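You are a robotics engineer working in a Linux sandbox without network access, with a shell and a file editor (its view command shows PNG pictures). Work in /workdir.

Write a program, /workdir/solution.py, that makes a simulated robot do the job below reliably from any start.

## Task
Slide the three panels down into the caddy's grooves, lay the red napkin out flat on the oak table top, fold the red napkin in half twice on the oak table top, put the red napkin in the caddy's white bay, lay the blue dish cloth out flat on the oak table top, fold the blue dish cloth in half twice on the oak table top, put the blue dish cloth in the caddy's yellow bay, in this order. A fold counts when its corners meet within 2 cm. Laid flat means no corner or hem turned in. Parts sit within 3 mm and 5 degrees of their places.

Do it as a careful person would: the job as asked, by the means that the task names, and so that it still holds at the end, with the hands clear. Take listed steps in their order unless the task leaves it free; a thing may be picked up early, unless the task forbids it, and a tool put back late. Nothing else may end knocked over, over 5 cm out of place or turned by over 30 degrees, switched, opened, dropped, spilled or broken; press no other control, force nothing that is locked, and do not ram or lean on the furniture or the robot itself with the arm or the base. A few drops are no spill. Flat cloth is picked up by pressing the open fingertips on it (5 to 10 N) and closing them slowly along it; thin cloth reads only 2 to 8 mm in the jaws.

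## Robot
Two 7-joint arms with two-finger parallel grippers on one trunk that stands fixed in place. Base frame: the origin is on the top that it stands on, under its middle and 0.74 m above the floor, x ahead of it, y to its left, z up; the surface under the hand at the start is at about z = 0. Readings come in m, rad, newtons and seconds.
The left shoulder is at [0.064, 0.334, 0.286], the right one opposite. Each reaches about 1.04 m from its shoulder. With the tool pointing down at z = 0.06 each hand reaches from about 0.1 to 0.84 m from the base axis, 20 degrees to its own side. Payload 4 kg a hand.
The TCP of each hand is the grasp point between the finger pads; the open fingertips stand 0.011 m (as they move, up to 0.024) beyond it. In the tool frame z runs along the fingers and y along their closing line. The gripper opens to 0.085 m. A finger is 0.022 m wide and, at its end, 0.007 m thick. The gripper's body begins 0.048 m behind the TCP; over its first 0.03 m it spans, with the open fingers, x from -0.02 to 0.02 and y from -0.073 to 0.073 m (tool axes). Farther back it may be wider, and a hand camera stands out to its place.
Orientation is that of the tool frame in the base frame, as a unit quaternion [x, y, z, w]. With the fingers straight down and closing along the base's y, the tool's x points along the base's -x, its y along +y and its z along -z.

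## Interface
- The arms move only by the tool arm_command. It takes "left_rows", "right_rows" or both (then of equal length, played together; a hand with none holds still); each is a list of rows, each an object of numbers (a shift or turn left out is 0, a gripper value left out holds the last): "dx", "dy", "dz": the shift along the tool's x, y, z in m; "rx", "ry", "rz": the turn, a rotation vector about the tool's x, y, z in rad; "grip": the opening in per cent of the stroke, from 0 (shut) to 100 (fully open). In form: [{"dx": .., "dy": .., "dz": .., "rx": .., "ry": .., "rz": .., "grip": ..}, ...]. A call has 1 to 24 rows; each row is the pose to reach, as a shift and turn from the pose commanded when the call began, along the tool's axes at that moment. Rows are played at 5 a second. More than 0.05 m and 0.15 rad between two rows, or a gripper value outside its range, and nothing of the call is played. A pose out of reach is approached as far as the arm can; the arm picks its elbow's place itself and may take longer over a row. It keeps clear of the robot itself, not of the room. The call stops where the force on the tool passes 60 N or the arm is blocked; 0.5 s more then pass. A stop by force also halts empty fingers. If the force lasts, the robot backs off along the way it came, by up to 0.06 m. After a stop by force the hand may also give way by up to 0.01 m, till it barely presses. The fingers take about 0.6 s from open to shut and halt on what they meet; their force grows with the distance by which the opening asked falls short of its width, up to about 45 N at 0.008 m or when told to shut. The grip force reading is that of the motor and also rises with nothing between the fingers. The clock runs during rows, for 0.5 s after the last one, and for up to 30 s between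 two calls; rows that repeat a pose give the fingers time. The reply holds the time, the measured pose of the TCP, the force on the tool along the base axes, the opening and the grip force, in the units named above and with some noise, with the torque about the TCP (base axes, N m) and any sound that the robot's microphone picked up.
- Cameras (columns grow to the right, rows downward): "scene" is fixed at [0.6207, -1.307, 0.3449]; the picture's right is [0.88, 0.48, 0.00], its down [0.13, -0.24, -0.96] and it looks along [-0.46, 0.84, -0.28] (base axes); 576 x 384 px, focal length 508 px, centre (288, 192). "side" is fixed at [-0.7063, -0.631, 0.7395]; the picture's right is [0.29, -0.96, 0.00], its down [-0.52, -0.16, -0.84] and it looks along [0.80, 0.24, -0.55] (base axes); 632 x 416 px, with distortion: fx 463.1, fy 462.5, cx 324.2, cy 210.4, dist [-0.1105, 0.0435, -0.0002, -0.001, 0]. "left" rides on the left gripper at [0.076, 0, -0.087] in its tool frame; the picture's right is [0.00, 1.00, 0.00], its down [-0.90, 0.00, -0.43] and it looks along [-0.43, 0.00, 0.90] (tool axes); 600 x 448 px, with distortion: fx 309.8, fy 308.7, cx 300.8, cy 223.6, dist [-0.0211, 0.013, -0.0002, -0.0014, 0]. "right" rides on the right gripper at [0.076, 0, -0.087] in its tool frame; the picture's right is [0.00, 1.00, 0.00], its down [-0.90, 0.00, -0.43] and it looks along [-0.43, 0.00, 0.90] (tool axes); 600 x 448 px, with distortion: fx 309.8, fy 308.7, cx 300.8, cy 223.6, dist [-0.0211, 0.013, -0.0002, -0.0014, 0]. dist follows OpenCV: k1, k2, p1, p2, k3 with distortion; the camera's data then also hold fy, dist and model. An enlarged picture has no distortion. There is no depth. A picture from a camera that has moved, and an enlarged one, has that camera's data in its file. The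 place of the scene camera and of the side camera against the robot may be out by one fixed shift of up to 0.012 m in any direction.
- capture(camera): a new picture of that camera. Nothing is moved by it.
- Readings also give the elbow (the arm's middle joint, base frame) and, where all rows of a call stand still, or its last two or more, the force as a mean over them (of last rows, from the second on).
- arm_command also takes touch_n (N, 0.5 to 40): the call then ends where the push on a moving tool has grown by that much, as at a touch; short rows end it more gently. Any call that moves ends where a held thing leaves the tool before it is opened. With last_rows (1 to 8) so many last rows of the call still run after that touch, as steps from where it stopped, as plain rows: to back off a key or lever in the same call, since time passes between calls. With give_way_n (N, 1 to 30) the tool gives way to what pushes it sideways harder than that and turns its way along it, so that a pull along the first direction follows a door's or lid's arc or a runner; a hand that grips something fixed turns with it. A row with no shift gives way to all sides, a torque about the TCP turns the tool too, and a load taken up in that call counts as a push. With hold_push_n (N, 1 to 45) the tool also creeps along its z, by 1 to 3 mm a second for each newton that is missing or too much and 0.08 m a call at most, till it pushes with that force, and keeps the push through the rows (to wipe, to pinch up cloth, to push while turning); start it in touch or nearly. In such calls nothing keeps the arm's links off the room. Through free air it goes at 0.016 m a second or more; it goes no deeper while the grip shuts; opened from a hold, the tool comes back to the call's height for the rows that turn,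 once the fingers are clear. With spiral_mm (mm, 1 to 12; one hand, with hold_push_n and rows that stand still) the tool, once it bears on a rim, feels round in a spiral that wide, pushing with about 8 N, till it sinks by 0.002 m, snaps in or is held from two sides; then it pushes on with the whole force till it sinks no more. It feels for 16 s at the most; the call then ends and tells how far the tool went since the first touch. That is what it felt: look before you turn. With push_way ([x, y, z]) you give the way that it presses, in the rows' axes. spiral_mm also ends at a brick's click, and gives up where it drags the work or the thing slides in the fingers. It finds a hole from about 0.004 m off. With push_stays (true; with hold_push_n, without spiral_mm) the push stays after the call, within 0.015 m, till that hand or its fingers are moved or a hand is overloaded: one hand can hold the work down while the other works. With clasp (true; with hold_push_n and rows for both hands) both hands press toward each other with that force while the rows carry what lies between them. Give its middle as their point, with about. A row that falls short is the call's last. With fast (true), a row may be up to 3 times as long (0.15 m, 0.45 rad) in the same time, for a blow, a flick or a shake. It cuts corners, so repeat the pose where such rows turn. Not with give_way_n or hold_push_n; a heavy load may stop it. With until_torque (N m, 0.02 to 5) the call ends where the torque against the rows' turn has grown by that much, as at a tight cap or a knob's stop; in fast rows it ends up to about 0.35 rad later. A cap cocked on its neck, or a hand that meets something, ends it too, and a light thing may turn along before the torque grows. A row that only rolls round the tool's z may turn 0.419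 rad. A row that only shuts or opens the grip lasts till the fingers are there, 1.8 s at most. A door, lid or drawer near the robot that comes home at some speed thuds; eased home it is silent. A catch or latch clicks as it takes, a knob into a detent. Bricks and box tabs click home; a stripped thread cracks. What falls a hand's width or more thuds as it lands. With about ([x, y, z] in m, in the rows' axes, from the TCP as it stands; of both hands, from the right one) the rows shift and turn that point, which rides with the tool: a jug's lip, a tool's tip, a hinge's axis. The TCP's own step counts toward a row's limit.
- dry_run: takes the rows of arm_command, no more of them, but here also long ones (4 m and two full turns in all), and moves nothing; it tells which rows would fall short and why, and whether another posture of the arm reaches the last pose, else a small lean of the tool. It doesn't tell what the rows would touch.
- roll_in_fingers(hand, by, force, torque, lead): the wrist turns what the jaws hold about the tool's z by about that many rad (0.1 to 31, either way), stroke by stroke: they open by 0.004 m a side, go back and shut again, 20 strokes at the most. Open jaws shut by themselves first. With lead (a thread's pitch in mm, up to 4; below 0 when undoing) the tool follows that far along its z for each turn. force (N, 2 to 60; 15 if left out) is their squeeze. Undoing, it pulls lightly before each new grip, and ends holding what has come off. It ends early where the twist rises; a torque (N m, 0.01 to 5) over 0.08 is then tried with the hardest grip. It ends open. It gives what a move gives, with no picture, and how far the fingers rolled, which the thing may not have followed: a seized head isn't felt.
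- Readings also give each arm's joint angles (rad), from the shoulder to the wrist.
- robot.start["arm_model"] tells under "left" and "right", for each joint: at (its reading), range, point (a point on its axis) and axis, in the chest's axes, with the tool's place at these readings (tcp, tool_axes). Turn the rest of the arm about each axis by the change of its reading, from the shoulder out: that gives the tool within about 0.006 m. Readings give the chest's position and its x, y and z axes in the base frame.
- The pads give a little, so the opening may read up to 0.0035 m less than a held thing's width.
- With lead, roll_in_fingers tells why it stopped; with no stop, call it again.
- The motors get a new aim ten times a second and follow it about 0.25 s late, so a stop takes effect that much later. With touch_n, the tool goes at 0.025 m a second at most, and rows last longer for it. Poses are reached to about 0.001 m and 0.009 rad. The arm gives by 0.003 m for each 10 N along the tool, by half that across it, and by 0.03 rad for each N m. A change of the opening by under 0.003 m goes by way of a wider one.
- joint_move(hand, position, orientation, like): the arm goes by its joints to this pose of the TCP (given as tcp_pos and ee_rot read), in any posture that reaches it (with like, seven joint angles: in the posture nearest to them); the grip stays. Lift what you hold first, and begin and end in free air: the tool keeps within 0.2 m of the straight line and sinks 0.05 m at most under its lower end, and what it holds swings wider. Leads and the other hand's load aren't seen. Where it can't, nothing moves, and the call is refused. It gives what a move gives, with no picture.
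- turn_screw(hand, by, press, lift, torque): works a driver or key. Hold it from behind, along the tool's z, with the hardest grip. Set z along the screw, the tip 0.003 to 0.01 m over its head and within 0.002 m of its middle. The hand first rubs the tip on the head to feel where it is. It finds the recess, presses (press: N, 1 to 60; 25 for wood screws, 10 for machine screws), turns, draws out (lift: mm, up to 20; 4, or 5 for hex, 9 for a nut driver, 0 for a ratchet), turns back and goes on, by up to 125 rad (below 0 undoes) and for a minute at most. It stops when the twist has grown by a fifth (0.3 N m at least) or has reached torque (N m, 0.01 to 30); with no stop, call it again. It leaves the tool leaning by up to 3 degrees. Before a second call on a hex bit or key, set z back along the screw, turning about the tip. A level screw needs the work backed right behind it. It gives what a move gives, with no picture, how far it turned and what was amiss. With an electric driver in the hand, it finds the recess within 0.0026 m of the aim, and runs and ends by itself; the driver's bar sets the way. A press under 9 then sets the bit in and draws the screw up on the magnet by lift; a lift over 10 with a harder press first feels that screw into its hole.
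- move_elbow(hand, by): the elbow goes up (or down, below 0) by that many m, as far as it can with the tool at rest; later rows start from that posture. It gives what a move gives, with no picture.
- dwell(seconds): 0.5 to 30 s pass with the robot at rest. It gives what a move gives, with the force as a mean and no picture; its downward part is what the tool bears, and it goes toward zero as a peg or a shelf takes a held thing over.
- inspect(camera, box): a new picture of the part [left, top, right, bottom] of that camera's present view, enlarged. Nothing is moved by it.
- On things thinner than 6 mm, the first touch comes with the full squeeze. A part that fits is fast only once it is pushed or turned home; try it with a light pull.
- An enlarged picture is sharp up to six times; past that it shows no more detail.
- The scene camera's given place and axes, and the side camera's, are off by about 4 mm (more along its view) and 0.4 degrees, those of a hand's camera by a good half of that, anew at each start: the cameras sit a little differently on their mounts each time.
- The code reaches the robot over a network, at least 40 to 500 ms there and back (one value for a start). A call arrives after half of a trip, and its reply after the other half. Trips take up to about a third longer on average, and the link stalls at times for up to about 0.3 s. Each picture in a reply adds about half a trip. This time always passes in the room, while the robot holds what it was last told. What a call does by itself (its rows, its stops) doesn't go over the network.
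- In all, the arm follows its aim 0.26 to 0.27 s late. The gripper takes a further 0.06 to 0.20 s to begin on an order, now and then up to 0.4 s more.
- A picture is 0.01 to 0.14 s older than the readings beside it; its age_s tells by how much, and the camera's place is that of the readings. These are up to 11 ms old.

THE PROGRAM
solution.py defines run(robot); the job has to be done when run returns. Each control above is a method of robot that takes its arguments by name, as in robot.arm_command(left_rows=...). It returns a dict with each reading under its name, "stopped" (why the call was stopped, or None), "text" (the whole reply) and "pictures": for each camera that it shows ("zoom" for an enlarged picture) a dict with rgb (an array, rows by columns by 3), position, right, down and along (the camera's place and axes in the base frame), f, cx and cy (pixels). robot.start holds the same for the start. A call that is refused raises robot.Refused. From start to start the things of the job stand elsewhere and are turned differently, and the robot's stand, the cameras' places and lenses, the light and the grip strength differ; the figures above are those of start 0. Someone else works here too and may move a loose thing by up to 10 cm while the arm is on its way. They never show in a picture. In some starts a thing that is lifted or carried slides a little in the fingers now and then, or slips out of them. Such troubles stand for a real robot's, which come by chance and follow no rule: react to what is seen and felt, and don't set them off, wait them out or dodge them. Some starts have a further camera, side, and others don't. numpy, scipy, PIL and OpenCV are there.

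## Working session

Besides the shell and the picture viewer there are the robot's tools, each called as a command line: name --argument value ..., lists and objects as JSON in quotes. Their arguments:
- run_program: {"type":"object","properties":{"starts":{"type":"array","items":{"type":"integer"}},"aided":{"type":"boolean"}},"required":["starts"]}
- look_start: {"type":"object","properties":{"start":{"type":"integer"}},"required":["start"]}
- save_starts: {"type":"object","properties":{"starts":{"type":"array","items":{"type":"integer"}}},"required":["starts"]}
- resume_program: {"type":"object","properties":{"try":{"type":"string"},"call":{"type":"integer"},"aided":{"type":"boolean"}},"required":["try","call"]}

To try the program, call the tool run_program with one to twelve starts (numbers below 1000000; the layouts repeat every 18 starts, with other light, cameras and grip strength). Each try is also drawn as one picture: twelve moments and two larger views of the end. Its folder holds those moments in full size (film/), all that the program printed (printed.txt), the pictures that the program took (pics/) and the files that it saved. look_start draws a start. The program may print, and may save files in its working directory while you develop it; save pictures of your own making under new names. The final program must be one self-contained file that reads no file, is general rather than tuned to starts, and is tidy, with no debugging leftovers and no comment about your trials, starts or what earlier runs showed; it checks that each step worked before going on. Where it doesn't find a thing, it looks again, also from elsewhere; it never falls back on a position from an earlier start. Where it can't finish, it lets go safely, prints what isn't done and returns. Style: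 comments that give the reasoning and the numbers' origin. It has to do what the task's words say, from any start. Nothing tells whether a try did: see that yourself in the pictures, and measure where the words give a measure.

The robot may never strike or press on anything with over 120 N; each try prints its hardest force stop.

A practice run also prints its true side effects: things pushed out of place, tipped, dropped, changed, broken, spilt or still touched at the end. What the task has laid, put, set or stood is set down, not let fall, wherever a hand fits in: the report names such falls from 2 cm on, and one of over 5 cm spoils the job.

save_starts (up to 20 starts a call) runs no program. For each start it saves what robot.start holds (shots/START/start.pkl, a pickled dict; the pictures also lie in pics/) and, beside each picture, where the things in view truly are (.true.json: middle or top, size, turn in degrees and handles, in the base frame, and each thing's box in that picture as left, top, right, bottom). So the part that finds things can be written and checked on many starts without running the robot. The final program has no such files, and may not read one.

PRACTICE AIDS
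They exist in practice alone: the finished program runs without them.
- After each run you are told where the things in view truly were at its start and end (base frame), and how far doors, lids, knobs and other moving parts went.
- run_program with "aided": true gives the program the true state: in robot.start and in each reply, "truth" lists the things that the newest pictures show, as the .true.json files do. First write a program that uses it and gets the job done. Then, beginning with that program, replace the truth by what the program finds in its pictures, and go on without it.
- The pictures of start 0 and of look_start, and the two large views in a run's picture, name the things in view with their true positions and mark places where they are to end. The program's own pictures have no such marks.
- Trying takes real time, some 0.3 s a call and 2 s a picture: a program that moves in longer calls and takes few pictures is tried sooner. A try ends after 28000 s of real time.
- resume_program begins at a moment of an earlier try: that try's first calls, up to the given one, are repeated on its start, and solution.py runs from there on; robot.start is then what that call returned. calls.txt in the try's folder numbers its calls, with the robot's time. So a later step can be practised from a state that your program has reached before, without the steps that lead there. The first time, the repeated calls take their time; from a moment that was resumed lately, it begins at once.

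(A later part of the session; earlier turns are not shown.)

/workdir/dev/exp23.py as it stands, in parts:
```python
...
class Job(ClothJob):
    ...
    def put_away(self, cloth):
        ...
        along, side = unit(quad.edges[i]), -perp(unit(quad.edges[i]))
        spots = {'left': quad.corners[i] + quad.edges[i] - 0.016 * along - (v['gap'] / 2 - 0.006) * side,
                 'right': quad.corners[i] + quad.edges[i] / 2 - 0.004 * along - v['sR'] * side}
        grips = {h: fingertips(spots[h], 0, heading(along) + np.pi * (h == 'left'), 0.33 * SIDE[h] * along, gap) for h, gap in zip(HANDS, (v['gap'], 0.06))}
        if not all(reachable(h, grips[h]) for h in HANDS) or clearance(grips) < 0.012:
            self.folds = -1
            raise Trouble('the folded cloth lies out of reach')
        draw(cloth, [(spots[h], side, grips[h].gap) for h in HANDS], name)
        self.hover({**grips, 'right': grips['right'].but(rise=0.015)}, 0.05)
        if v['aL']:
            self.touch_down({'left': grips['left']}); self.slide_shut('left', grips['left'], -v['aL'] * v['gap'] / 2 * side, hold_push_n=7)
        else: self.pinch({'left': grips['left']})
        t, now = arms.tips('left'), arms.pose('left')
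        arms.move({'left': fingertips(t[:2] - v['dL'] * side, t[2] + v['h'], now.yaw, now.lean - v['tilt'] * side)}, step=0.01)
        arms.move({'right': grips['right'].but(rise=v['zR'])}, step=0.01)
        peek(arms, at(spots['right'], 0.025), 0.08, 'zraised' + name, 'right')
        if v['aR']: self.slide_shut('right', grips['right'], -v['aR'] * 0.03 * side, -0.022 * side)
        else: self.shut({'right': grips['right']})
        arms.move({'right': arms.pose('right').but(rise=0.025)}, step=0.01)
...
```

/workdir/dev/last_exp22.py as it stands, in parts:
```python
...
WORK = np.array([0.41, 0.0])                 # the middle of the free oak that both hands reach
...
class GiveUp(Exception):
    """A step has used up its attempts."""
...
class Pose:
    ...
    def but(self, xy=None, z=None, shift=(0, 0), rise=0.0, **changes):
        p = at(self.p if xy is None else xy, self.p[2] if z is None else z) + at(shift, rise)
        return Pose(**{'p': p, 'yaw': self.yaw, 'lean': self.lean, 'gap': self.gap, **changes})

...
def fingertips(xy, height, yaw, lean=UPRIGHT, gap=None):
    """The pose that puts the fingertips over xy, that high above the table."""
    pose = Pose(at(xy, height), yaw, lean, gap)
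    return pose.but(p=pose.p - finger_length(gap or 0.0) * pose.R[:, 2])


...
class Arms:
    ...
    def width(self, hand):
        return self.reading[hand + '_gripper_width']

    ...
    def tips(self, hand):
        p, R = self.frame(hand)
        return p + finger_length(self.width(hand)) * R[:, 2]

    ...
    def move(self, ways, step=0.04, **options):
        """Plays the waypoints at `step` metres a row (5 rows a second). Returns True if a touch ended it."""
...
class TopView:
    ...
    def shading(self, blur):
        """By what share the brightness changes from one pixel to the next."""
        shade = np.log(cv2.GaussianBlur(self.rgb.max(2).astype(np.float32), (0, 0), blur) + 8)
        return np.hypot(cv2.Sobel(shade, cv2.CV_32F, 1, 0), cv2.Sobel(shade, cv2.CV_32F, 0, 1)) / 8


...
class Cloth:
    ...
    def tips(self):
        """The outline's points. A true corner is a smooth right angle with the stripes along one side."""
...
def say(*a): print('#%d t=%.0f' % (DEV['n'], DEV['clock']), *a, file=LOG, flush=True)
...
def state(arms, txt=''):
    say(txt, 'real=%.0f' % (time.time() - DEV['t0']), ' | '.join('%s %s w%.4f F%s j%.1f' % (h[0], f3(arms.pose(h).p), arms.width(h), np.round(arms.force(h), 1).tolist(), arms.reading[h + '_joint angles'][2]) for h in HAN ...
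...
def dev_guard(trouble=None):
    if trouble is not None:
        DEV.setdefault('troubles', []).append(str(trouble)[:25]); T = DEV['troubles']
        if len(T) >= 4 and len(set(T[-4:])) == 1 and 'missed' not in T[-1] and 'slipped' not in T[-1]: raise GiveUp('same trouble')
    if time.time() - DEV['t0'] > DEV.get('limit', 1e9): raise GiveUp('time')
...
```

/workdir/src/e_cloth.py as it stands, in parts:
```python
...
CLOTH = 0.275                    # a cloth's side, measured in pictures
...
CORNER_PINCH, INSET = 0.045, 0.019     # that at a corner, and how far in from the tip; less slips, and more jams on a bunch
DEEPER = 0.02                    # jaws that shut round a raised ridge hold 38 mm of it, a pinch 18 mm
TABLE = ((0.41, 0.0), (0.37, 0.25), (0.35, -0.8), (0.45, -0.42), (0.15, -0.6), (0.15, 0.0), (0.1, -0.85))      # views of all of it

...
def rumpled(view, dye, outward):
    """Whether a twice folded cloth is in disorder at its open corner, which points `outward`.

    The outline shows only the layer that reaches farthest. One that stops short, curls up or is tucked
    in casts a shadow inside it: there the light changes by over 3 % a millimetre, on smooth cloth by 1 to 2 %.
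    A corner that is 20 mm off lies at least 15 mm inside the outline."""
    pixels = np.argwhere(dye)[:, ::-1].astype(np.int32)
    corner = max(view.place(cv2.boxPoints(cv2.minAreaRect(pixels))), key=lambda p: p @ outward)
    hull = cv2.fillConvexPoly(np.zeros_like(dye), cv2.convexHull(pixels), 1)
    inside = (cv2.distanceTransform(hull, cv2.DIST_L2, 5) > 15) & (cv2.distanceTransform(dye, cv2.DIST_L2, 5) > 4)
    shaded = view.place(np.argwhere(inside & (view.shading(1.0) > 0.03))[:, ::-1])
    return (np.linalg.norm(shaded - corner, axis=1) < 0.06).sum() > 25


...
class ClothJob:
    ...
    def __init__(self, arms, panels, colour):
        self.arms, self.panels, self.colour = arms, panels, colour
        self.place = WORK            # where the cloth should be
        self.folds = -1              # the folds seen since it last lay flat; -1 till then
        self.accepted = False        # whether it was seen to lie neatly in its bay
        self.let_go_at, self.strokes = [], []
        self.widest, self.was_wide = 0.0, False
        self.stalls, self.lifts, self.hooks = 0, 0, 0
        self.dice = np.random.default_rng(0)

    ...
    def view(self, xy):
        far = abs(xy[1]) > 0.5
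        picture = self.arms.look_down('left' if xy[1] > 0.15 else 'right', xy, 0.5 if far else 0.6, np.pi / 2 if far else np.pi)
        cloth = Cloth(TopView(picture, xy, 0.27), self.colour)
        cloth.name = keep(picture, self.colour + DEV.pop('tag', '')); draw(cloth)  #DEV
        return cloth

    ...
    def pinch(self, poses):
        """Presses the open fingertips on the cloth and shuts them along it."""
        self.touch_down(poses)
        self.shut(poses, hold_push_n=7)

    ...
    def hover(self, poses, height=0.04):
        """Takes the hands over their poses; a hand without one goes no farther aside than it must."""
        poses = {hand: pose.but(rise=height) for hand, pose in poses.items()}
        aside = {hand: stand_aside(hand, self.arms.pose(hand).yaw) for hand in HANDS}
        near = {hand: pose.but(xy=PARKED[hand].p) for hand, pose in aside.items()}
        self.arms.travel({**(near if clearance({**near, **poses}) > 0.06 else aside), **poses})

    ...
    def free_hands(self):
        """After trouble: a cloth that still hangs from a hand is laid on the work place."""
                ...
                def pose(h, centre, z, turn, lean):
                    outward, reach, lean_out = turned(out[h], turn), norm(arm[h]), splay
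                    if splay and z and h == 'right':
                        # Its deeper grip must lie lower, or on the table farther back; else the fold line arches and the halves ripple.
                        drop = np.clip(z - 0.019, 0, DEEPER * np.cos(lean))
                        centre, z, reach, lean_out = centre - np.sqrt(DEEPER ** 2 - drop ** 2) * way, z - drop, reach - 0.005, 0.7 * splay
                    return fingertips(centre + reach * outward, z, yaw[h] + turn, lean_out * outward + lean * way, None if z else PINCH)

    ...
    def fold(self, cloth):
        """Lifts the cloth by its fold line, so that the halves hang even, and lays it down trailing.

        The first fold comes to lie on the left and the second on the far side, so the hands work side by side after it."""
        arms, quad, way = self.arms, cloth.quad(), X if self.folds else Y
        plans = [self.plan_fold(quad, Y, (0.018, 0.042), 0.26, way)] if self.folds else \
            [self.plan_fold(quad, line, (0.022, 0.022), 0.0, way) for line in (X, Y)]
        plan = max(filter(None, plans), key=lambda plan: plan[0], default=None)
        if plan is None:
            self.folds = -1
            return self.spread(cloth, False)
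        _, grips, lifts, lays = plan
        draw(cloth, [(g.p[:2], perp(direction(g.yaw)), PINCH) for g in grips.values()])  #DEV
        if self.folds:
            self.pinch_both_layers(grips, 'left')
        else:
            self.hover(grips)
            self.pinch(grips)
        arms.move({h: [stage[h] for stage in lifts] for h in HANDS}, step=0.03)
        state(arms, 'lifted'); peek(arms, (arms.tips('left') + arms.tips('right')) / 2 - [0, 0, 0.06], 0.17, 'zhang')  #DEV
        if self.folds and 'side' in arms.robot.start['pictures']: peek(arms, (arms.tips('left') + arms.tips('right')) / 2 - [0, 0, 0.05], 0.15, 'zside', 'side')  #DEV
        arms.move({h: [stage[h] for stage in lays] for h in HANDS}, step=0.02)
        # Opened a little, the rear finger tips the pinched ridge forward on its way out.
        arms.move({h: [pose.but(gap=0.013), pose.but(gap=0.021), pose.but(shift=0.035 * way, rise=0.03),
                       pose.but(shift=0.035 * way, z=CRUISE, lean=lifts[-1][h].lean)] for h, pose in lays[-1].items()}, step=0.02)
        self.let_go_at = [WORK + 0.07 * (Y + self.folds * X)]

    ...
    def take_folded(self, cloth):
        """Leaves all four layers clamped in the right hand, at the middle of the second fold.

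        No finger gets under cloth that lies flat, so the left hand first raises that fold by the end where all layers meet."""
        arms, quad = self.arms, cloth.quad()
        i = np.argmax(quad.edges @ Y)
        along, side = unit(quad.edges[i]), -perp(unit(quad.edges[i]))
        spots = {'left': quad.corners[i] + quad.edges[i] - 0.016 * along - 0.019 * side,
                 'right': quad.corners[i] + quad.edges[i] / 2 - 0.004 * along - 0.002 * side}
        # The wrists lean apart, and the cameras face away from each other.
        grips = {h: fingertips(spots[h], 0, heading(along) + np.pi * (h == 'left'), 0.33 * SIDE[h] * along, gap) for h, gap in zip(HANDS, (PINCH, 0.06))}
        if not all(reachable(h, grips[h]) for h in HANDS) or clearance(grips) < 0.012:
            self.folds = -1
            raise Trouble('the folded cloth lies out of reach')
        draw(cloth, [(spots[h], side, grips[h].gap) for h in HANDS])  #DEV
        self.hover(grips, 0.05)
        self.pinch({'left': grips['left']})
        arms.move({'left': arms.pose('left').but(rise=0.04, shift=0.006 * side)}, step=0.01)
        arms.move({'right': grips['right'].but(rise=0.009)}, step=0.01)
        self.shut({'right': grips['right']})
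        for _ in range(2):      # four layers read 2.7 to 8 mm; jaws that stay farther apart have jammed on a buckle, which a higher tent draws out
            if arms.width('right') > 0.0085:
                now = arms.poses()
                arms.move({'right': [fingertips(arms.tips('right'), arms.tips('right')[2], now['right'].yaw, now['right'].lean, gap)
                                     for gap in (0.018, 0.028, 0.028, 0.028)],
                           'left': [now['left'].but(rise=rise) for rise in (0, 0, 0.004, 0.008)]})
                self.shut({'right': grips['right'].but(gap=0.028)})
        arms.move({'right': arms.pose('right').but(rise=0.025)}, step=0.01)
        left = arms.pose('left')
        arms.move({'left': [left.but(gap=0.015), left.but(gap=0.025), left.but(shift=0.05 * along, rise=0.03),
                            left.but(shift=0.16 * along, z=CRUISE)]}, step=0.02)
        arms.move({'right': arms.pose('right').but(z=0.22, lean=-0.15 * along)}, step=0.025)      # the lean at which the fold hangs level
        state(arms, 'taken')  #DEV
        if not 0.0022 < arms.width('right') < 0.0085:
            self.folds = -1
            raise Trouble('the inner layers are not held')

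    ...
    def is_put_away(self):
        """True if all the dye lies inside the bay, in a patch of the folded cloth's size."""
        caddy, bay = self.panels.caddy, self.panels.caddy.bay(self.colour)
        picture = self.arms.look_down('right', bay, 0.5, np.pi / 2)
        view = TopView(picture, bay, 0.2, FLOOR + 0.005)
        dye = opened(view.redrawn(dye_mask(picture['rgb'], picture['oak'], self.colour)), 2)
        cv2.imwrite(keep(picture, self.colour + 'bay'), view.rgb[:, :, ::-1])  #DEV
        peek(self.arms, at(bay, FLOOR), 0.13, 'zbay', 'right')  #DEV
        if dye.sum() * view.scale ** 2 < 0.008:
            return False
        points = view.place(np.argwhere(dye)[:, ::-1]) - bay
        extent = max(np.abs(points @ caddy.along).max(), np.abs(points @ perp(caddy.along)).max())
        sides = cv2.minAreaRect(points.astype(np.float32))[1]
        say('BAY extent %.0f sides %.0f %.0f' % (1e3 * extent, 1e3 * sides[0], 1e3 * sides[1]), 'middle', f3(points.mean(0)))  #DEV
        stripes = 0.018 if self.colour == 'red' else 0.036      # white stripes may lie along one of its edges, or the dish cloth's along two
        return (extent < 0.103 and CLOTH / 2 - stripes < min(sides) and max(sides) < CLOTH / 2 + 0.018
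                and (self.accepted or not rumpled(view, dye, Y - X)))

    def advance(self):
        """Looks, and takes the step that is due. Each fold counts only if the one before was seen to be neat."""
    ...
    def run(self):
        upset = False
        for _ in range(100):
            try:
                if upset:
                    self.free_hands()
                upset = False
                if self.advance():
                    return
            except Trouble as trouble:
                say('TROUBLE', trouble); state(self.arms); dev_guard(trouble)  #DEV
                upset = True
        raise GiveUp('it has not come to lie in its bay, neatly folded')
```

```bash
cd /workdir; python3 - <<'E'
p='src/e_cloth.py'; s=open(p).read()
def rep(a,b):
    global s
    assert s.count(a)==1,(s.count(a),a); s=s.replace(a,b)
rep("axis=1) < 0.06).sum() > 25","axis=1) < 0.07).sum() > 25")
rep("(view.shading(1.0) > 0.03))","(view.shading(1.0) > 0.031))")
rep("(0.018, 0.042), 0.26","(0.02, 0.042), 0.26")
rep("DEEPER = 0.02                    # jaws that shut round a raised ridge hold 38 mm of it, a pinch 18 mm\n",
    "DEEPER = 0.02                    # jaws that shut round a raised ridge hold 38 mm of it, a pinch 18 mm\n"
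    "PATIENCE = 4800                  # seconds on the robot's clock: a cloth takes about 500, so each may be done over several times\n")
rep("""        No finger gets under cloth that lies flat, so the left hand first raises that fold by the end where all layers meet.\"\"\"""",
    """        No finger gets under cloth that lies flat, so the left hand first raises that fold by the end where all layers meet.
        It goes up and inward, as in turning a page. The fold then stands upright, and the right fingers need not drag the top layer.\"\"\"""")
rep("0.004 * along - 0.002 * side}","0.004 * along - 0.022 * side}")
rep("self.hover(grips, 0.05)\n        self.pinch({'left': grips['left']})\n        arms.move({'left': arms.pose('left').but(rise=0.04, shift=0.006 * side)}, step=0.01)\n        arms.move({'right': grips['right'].but(rise=0.009)}, step=0.01)",
    "self.hover({**grips, 'right': grips['right'].but(rise=0.015)}, 0.05)\n        self.pinch({'left': grips['left']})\n"
    "        tips, left = arms.tips('left'), arms.pose('left')\n"
    "        arms.move({'left': fingertips(tips[:2] - 0.016 * side, tips[2] + 0.056, left.yaw, left.lean - 0.15 * side)}, step=0.01)\n"
    "        arms.move({'right': grips['right'].but(rise=0.013)}, step=0.01)")
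a=s.index("        for _ in range(2):      # four layers read"); b=s.index("        arms.move({'right': arms.pose('right').but(rise=0.025)}")
s=s[:a]+s[b:]
rep("        if not 0.0022 < arms.width('right') < 0.0085:\n","        if not 0.0022 < arms.width('right') < 0.0085:      # less is not four layers, and more is a buckle that would slip\n")
rep("self.accepted = False        # whether it was seen to lie neatly in its bay\n","self.accepted = False        # whether it was seen to lie neatly in its bay\n        self.doubts = 0              # how often only a shadow spoke against that\n")
rep("""        return (extent < 0.103 and CLOTH / 2 - stripes < min(sides) and max(sides) < CLOTH / 2 + 0.018
                and (self.accepted or not rumpled(view, dye, Y - X)))
""","""        if extent > 0.103 or min(sides) < CLOTH / 2 - stripes or max(sides) > CLOTH / 2 + 0.018:
            return False
        # A shadow that is there a third time, after folding anew, is more likely a panel's than a layer's.
        doubt = not self.accepted and self.doubts < 2 and rumpled(view, dye, Y - X)
        self.doubts += doubt
        return not doubt
""")
rep("""        upset = False
        for _ in range(100):
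            try:
                if upset:
                    self.free_hands()
                upset = False
                if self.advance():
                    return
            except Trouble as trouble:
                say('TROUBLE', trouble); state(self.arms); dev_guard(trouble)  #DEV
                upset = True
        raise GiveUp('it has not come to lie in its bay, neatly folded')""",
"""        upset = False
        while True:
            try:
                if upset:
                    self.free_hands()
                upset = False
                if self.advance():
                    return
            except Trouble as trouble:
                say('TROUBLE', trouble); state(self.arms); dev_guard(trouble)  #DEV
                upset = True
            if self.arms.reading['clock'] > PATIENCE and (upset or self.place is WORK):      # what was just put away is still looked at
                raise GiveUp('it has not come to lie in its bay, neatly folded')""")
open(p,'w').write(s)
E
grep -c 'pinched' /dev/null; python3 - <<'E'
import glob,re
for d in sorted(glob.glob('/workdir/runs/02[3467]_start*')):
    for l in open(d+'/log.txt'):
        if 'inner layers' in l: print(d,l.strip()[:80])
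E
cat src/c_caddy.py
```

```text
0
# ---------------------------------------------------------------------------------------------
# Seeing the caddy and the panels. Their sizes were measured in pictures from above.
# ---------------------------------------------------------------------------------------------

RIM, FLOOR = 0.04, 0.008         # heights of the caddy's walls and of its floor
PITCH = 0.195                    # from groove to groove
POST = 0.013                     # from a groove's middle to the bay's coloured floor
BEAM = 0.1057                    # half the caddy's width
LONG, THICK, TALL = 0.196, 0.009, 0.065      # a panel; its top is level over 80 mm and slopes to 40 mm at the ends
PANEL_CORNERS = np.array([[side * x, y, z - TALL / 2] for x, z in ((LONG / 2, 0), (LONG / 2, 0.04), (0.04, TALL))
                          for side in (-1, 1) for y in (-THICK / 2, THICK / 2)])
STAND = 0.01                     # height of the panels' feet in their stand


def green_mask(picture):
    rg, gb, light = tints(picture['rgb'], picture['oak'])
    return (rg < -0.33) & (gb > -0.27) & (gb < 0.3) & (light < 2.1)


def corrected(picture, error):
    """The picture's camera, shifted along and turned about its own axes."""
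    axes = np.stack([picture[name] for name in ('right', 'down', 'along')], 1)
    right, down, along = (axes @ Rotation.from_rotvec(error[3:]).as_matrix()).T
    return {**picture, 'position': picture['position'] + axes @ error[:3], 'right': right, 'down': down, 'along': along}


def green_ends(picture, pixels, outward, reach):
    """How many pixels outward of each given one the green ends. NaN where no such edge is in reach."""
    steps = np.arange(-reach - 3, reach + 3.1, 0.5)
    uv = (pixels[:, None] + steps[:, None] * outward[:, None]).astype(np.float32)
    green, rgb = (cv2.remap(image.astype(np.float32), uv[..., 0], uv[..., 1], cv2.INTER_LINEAR, borderValue=(np.nan,) * 3)
                  for image in (green_mask(picture), picture['rgb']))
    drops = np.stack([green[:, i - 6:i].mean(1) - green[:, i + 1:i + 7].mean(1) for i in range(6, len(steps) - 6)], 1)
    best = np.argmax(np.nan_to_num(drops) - 0.1 * np.abs(steps[6:-6]) / reach, 1)
    rows = np.arange(len(best))
    # Across the edge one colour blends into the other; the shares add up to its place within a pixel.
    blend = rgb[rows[:, None], best[:, None] + np.arange(1, 12)]
    change = blend[:, :1] - blend[:, -1:]
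    share = ((blend - blend[:, -1:]) * change).sum(2) / ((change ** 2).sum(2) + 1)
    place = steps[best + 1] + 0.5 * (np.clip(share, 0, 1).sum(1) - 0.5)
    return np.where(drops[rows, best] > 0.6, place, np.nan)


class Body:
    """A green thing of known shape that stands at xy, with its length along `yaw`."""

    def __init__(self, xy, yaw):
        self.xy, self.yaw, self.match = np.array(xy, float), yaw, 0.0

    @property
    def along(self):
        return direction(self.yaw)

    def placed(self, points):
        points = np.asarray(points, float)
        level = self.xy + points[..., :1] * self.along + points[..., 1:2] * perp(self.along)
        return np.concatenate([level, points[..., 2:]], -1)

    def solids(self):
        """The corners of each of its blocks, in the base frame."""
        return [self.placed([[x, y, z] for x in xs for y in ys for z in (0, top)]) for xs, ys, top in self.blocks]

    def height(self, xy):
        """Its height at these places, with a margin of 1.5 mm round each block."""
        x, y = (xy - self.xy) @ self.along, (xy - self.xy) @ perp(self.along)
        return np.max([top * (np.abs(x - np.mean(xs)) < np.ptp(xs) / 2 + 0.0015) * (np.abs(y - np.mean(ys)) < np.ptp(ys) / 2 + 0.0015)
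                       for xs, ys, top in self.blocks], 0)

    def edge_points(self, picture, reach):
        """Points along the edges (own frame), where the picture shows them, the normals there, and the share found."""
        points, pixels, normals = [], [], []
        for a, b, inside in self.edges(picture):
            line = np.linspace(a, b, max(4, int(norm(np.subtract(a, b)) / 0.005)) + 2)[1:-1]
            uv = project(picture, self.placed(line))
            normal = perp(unit(uv[-1] - uv[0]))
            normal *= np.sign(normal @ (uv[0] - project(picture, self.placed(inside))))
            points, pixels, normals = points + list(line), pixels + list(uv), normals + [normal] * len(line)
        points, pixels, normals = np.array(points), np.array(pixels), np.array(normals)
        shift = green_ends(picture, pixels, normals, reach)
        shown = ((pixels > 6) & (pixels < np.array(picture['rgb'].shape[1::-1]) - 7)).all(1)
        found = shown & np.isfinite(shift)
        return points[found], (pixels + shift[:, None] * normals)[found], normals[found], found.sum() / max(shown.sum(), 20)

    def fit(self, pictures, calibrate=False):
        """Moves the body till its edges lie on the pictures'. Returns the camera's error, if asked to find it."""
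        error = np.zeros(6)
        for reach in (20, 8, 3):
            views = [self.edge_points(corrected(picture, error), reach) for picture in pictures]
            self.match = min(view[3] for view in views)
            if self.match < 0.1:
                break
            first = np.r_[self.xy, self.yaw, np.zeros(6 * calibrate)]
            # What the edges leave open stays as it was. The camera's mount is good to 3 mm and 0.3 degrees.
            spread = np.r_[0.03, 0.03, 0.2, [0.003] * 3, [0.005] * 3][:len(first)]

            def misfit(step):
                values = first + step * spread
                self.xy, self.yaw, error[:len(values) - 3] = values[:2], values[2], values[3:]
                off = np.concatenate([((project(corrected(picture, error), self.placed(points)) - pixels) * normals).sum(1)
                                      for picture, (points, pixels, normals, _) in zip(pictures, views)])
                return np.r_[np.arcsinh(off / 0.5), 2 * step]      # arcsinh tames the false edges
            misfit(least_squares(misfit, np.zeros(len(first))).x)
        return error


class Caddy(Body):
    """Its length runs from the white bay to the yellow one."""

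    # Blocks (x range, y range, top): the sills, the walls and the posts are green; the last is the floor.
    blocks = ([((x - POST, x + POST), (-BEAM, BEAM), FLOOR) for x in (-PITCH, 0, PITCH)]
              + [((-PITCH, PITCH), (side * 0.096, side * BEAM), RIM) for side in (-1, 1)]
              + [((x - POST, x + POST), (side * 0.085, side * BEAM), RIM) for x in (-PITCH, 0, PITCH) for side in (-1, 1)]
              + [((-PITCH, PITCH), (-BEAM, BEAM), FLOOR)])

    @classmethod
    def find(cls, picture, xy):
        view = TopView(picture, xy, 0.4, FLOOR, 0.002)
        rg, gb, light = tints(view.rgb, picture['oak'])
        bordered = cv2.dilate(opened(view.redrawn(green_mask(picture)), 1), disc(3)) > 0
        middles = []
        for floor in ((gb < -0.27) & (gb > -0.6) & (light > 1.6) | dye_mask(view.rgb, picture['oak'], 'red'),      # the napkin may lie in it
                      (gb > 0.35) & (rg < 0.1)):
            count, labels, stats, centres = cv2.connectedComponentsWithStats(opened(floor & view.seen, 2))
            bays = [i for i in range(1, count) if stats[i, 4] * view.scale ** 2 > 0.012 and bordered[labels == i].sum() > 50]
            if not bays:
                return None
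            middles.append(view.place(centres[max(bays, key=lambda i: stats[i, 4])]))
        return cls(np.mean(middles, 0), heading(middles[1] - middles[0])) if abs(norm(middles[1] - middles[0]) - PITCH) < 0.05 else None

    def edges(self, picture):
        """The walls' outer rims against the oak, and the green sills against the bays' floors."""
        rims = [([-0.2, y, RIM], [0.2, y, RIM], [0, 0, RIM]) for y in (-BEAM, BEAM)]
        sills = [([x + side * POST, -0.065, FLOOR], [x + side * POST, 0.065, FLOOR], [x, 0, FLOOR])
                 for x, side in ((-PITCH, 1), (0, -1), (0, 1), (PITCH, -1))]
        return rims + sills

    def groove(self, index):
        return self.xy + index * PITCH * self.along

    def bay(self, colour):
        return self.groove(-0.5 if colour == 'red' else 0.5)


class Panel(Body):
    """A panel standing on its long edge, with its foot at the given height."""

    def __init__(self, xy, yaw, foot=STAND):
        super().__init__(xy, yaw)
        self.foot, self.corners = foot, PANEL_CORNERS + [0, 0, foot + TALL / 2]
        self.blocks = [((-LONG / 2, LONG / 2), (-THICK / 2, THICK / 2), foot + TALL)]

    def edges(self, picture):
        """The upper part of the outline; the stand's rails hide the foot."""
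        ring = self.corners[cv2.convexHull(project(picture, self.placed(self.corners)).astype(np.float32), returnPoints=False)[:, 0]]
        middle = self.corners.mean(0)
        return [(a, b, middle) for a, b in zip(ring, np.roll(ring, 1, 0)) if min(a[2], b[2]) > self.foot + 0.01]

    def solids(self):
        return [self.placed(self.corners)]


class Stand(Body):
    """The wooden stand: a plate with a pair of rails for each of its three slots, 46 mm apart."""

    blocks = [((-0.1, 0.1), (-0.07, 0.07), STAND)] + [((-0.075, 0.075), (y - 0.013, y + 0.013), 0.024) for y in (-0.046, 0, 0.046)]


def shadow(picture, solids):
    """The mask that convex solids cover in a picture."""
    mask = np.zeros(picture['rgb'].shape[:2], np.uint8)
    for corners in solids:
        cv2.fillConvexPoly(mask, cv2.convexHull((16 * project(picture, corners)).astype(np.int32)), 1, shift=4)
    return mask


def other_green(picture, solids):
    """The green in a picture that the known solids do not account for."""
    return green_mask(picture) & (cv2.dilate(shadow(picture, solids), disc(3)) == 0)


def green_patches(picture, xy, solids, z):
    """Middle, length (a vector), width and area of each patch of other green near xy, taken to be at height z."""
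    view = TopView(picture, xy, 0.35, z)
    patches = []
    for contour in cv2.findContours(opened(view.redrawn(other_green(picture, solids)), 2), cv2.RETR_EXTERNAL, cv2.CHAIN_APPROX_SIMPLE)[0]:
        box = view.place(cv2.boxPoints(cv2.minAreaRect(contour)))
        width, length = sorted((box[1] - box[0], box[2] - box[1]), key=norm)
        patches.append((box.mean(0), length, norm(width), cv2.contourArea(contour) * view.scale ** 2))
    return sorted(patches, key=lambda patch: -patch[3])


def fit_fallen(pictures, solids, xy, yaw):
    """Middle and axes (length, thickness, foot to top) of a panel that lies anyhow near xy.

    It takes the pose whose outline covers the most of the other green, and the least of what is
    not green, in all pictures. Returns also the share of that green which it covers."""
    worth = [other_green(picture, solids) - 0.7 * ~green_mask(picture) for picture in pictures]
    sums = [np.pad(np.cumsum(image, 1), ((0, 0), (1, 0))).astype(np.float32) for image in worth]

    def pose(v):
        return at(xy, 0.025) + 0.01 * v[:3], Rotation.from_euler('ZYX', [yaw + 0.1 * v[3], 0.1 * v[4], 0.3 * v[5]]).as_matrix()

    def cost(v):
        middle, axes = pose(v)
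        corners = middle + PANEL_CORNERS @ axes.T
        total = 0.0
        for picture, running in zip(pictures, sums):      # the sum over a convex outline, from each row's running sum
            ring = cv2.convexHull(project(picture, corners).astype(np.float32))[:, 0]
            sides, rows = np.roll(ring, -1, 0) - ring, np.arange(len(running))[:, None]
            columns = ring[:, 0] + 0.5 + (rows - ring[:, 1]) * sides[:, 0] / np.where(sides[:, 1] == 0, 1e-4, sides[:, 1])
            left, right = columns[:, sides[:, 1] < 0].max(1), columns[:, sides[:, 1] >= 0].min(1)
            ends = np.stack([left, np.maximum(left, right)], 1).clip(0, running.shape[1] - 1).astype(np.float32)
            total += np.diff(cv2.remap(running, ends, np.hstack([rows, rows]).astype(np.float32), cv2.INTER_LINEAR)).sum()
        return 3e5 * max(0.0, -corners[:, 2].min()) - total

    def search(v, rounds):
        simplex = np.vstack([v, v + np.eye(6)])
        return minimize(cost, v, method='Nelder-Mead', options={'initial_simplex': simplex, 'maxfev': rounds, 'xatol': 0.02, 'fatol': 2})

    tries = [search(np.array([0, 0, 0.5, 0, 0, roll / 0.3]), 250) for roll in np.arange(8) * np.pi / 4]
    for _ in range(2):
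        tries = [search(result.x, 350) for result in sorted(tries, key=lambda result: result.fun)[:3]]
    best = min(tries, key=lambda result: result.fun)
    return pose(best.x) + (-best.fun / max(1, sum((image > 0).sum() for image in worth)),)
```

```bash
cd /workdir; wc -l src/*.py; cat dev/build.py; cat dev/mk.sh
```

```text
  383 src/a_core.py
  195 src/b_see.py
  224 src/c_caddy.py
  359 src/d_panels.py
  579 src/e_cloth.py
   26 src/f_main.py
 1766 total
"""build.py [exp.py | final | dev] : writes solution.py"""
import sys, glob, re
mode = sys.argv[1] if len(sys.argv) > 1 else 'dev'
src = '\n\n'.join(open(f).read().rstrip('\n') + '\n' for f in sorted(glob.glob('/workdir/src/*.py')))
if mode == 'final':
    src = ''.join(l for l in src.splitlines(True) if '#DEV' not in l)
else:
    src += open('/workdir/dev/hooks.py').read()
    if mode != 'dev': src += open(mode).read()
    src += '''
_run = run
def run(robot):
    try: _run(robot)
    except Exception: say(traceback.format_exc()); print('EXC', traceback.format_exc().splitlines()[-1])
    say('END real=%.0f' % (time.time() - DEV['t0']))
'''
out = sys.argv[2] if len(sys.argv) > 2 else '/workdir/solution.py'
open(out, 'w').write(src); compile(src, 'solution', 'exec')
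print(len(src.splitlines()), 'lines')
#!/bin/bash
# mk.sh : kinematic mock of solution.py
cd /workdir
P=$(ls runs/021_start60/p0*.pkl | grep -v 'look\|zhover')
W=${W:-0.003} PRE="$(cat dev/pre.txt)
Caddy.edge_points = lambda *a: (0,0,0,1)
$EXTRA" timeout 550 python3 dev/mock.py 6 $P | tail -${N:-5}
echo troubles: $(grep -c TROUBLE /tmp/mock/log.txt)
```

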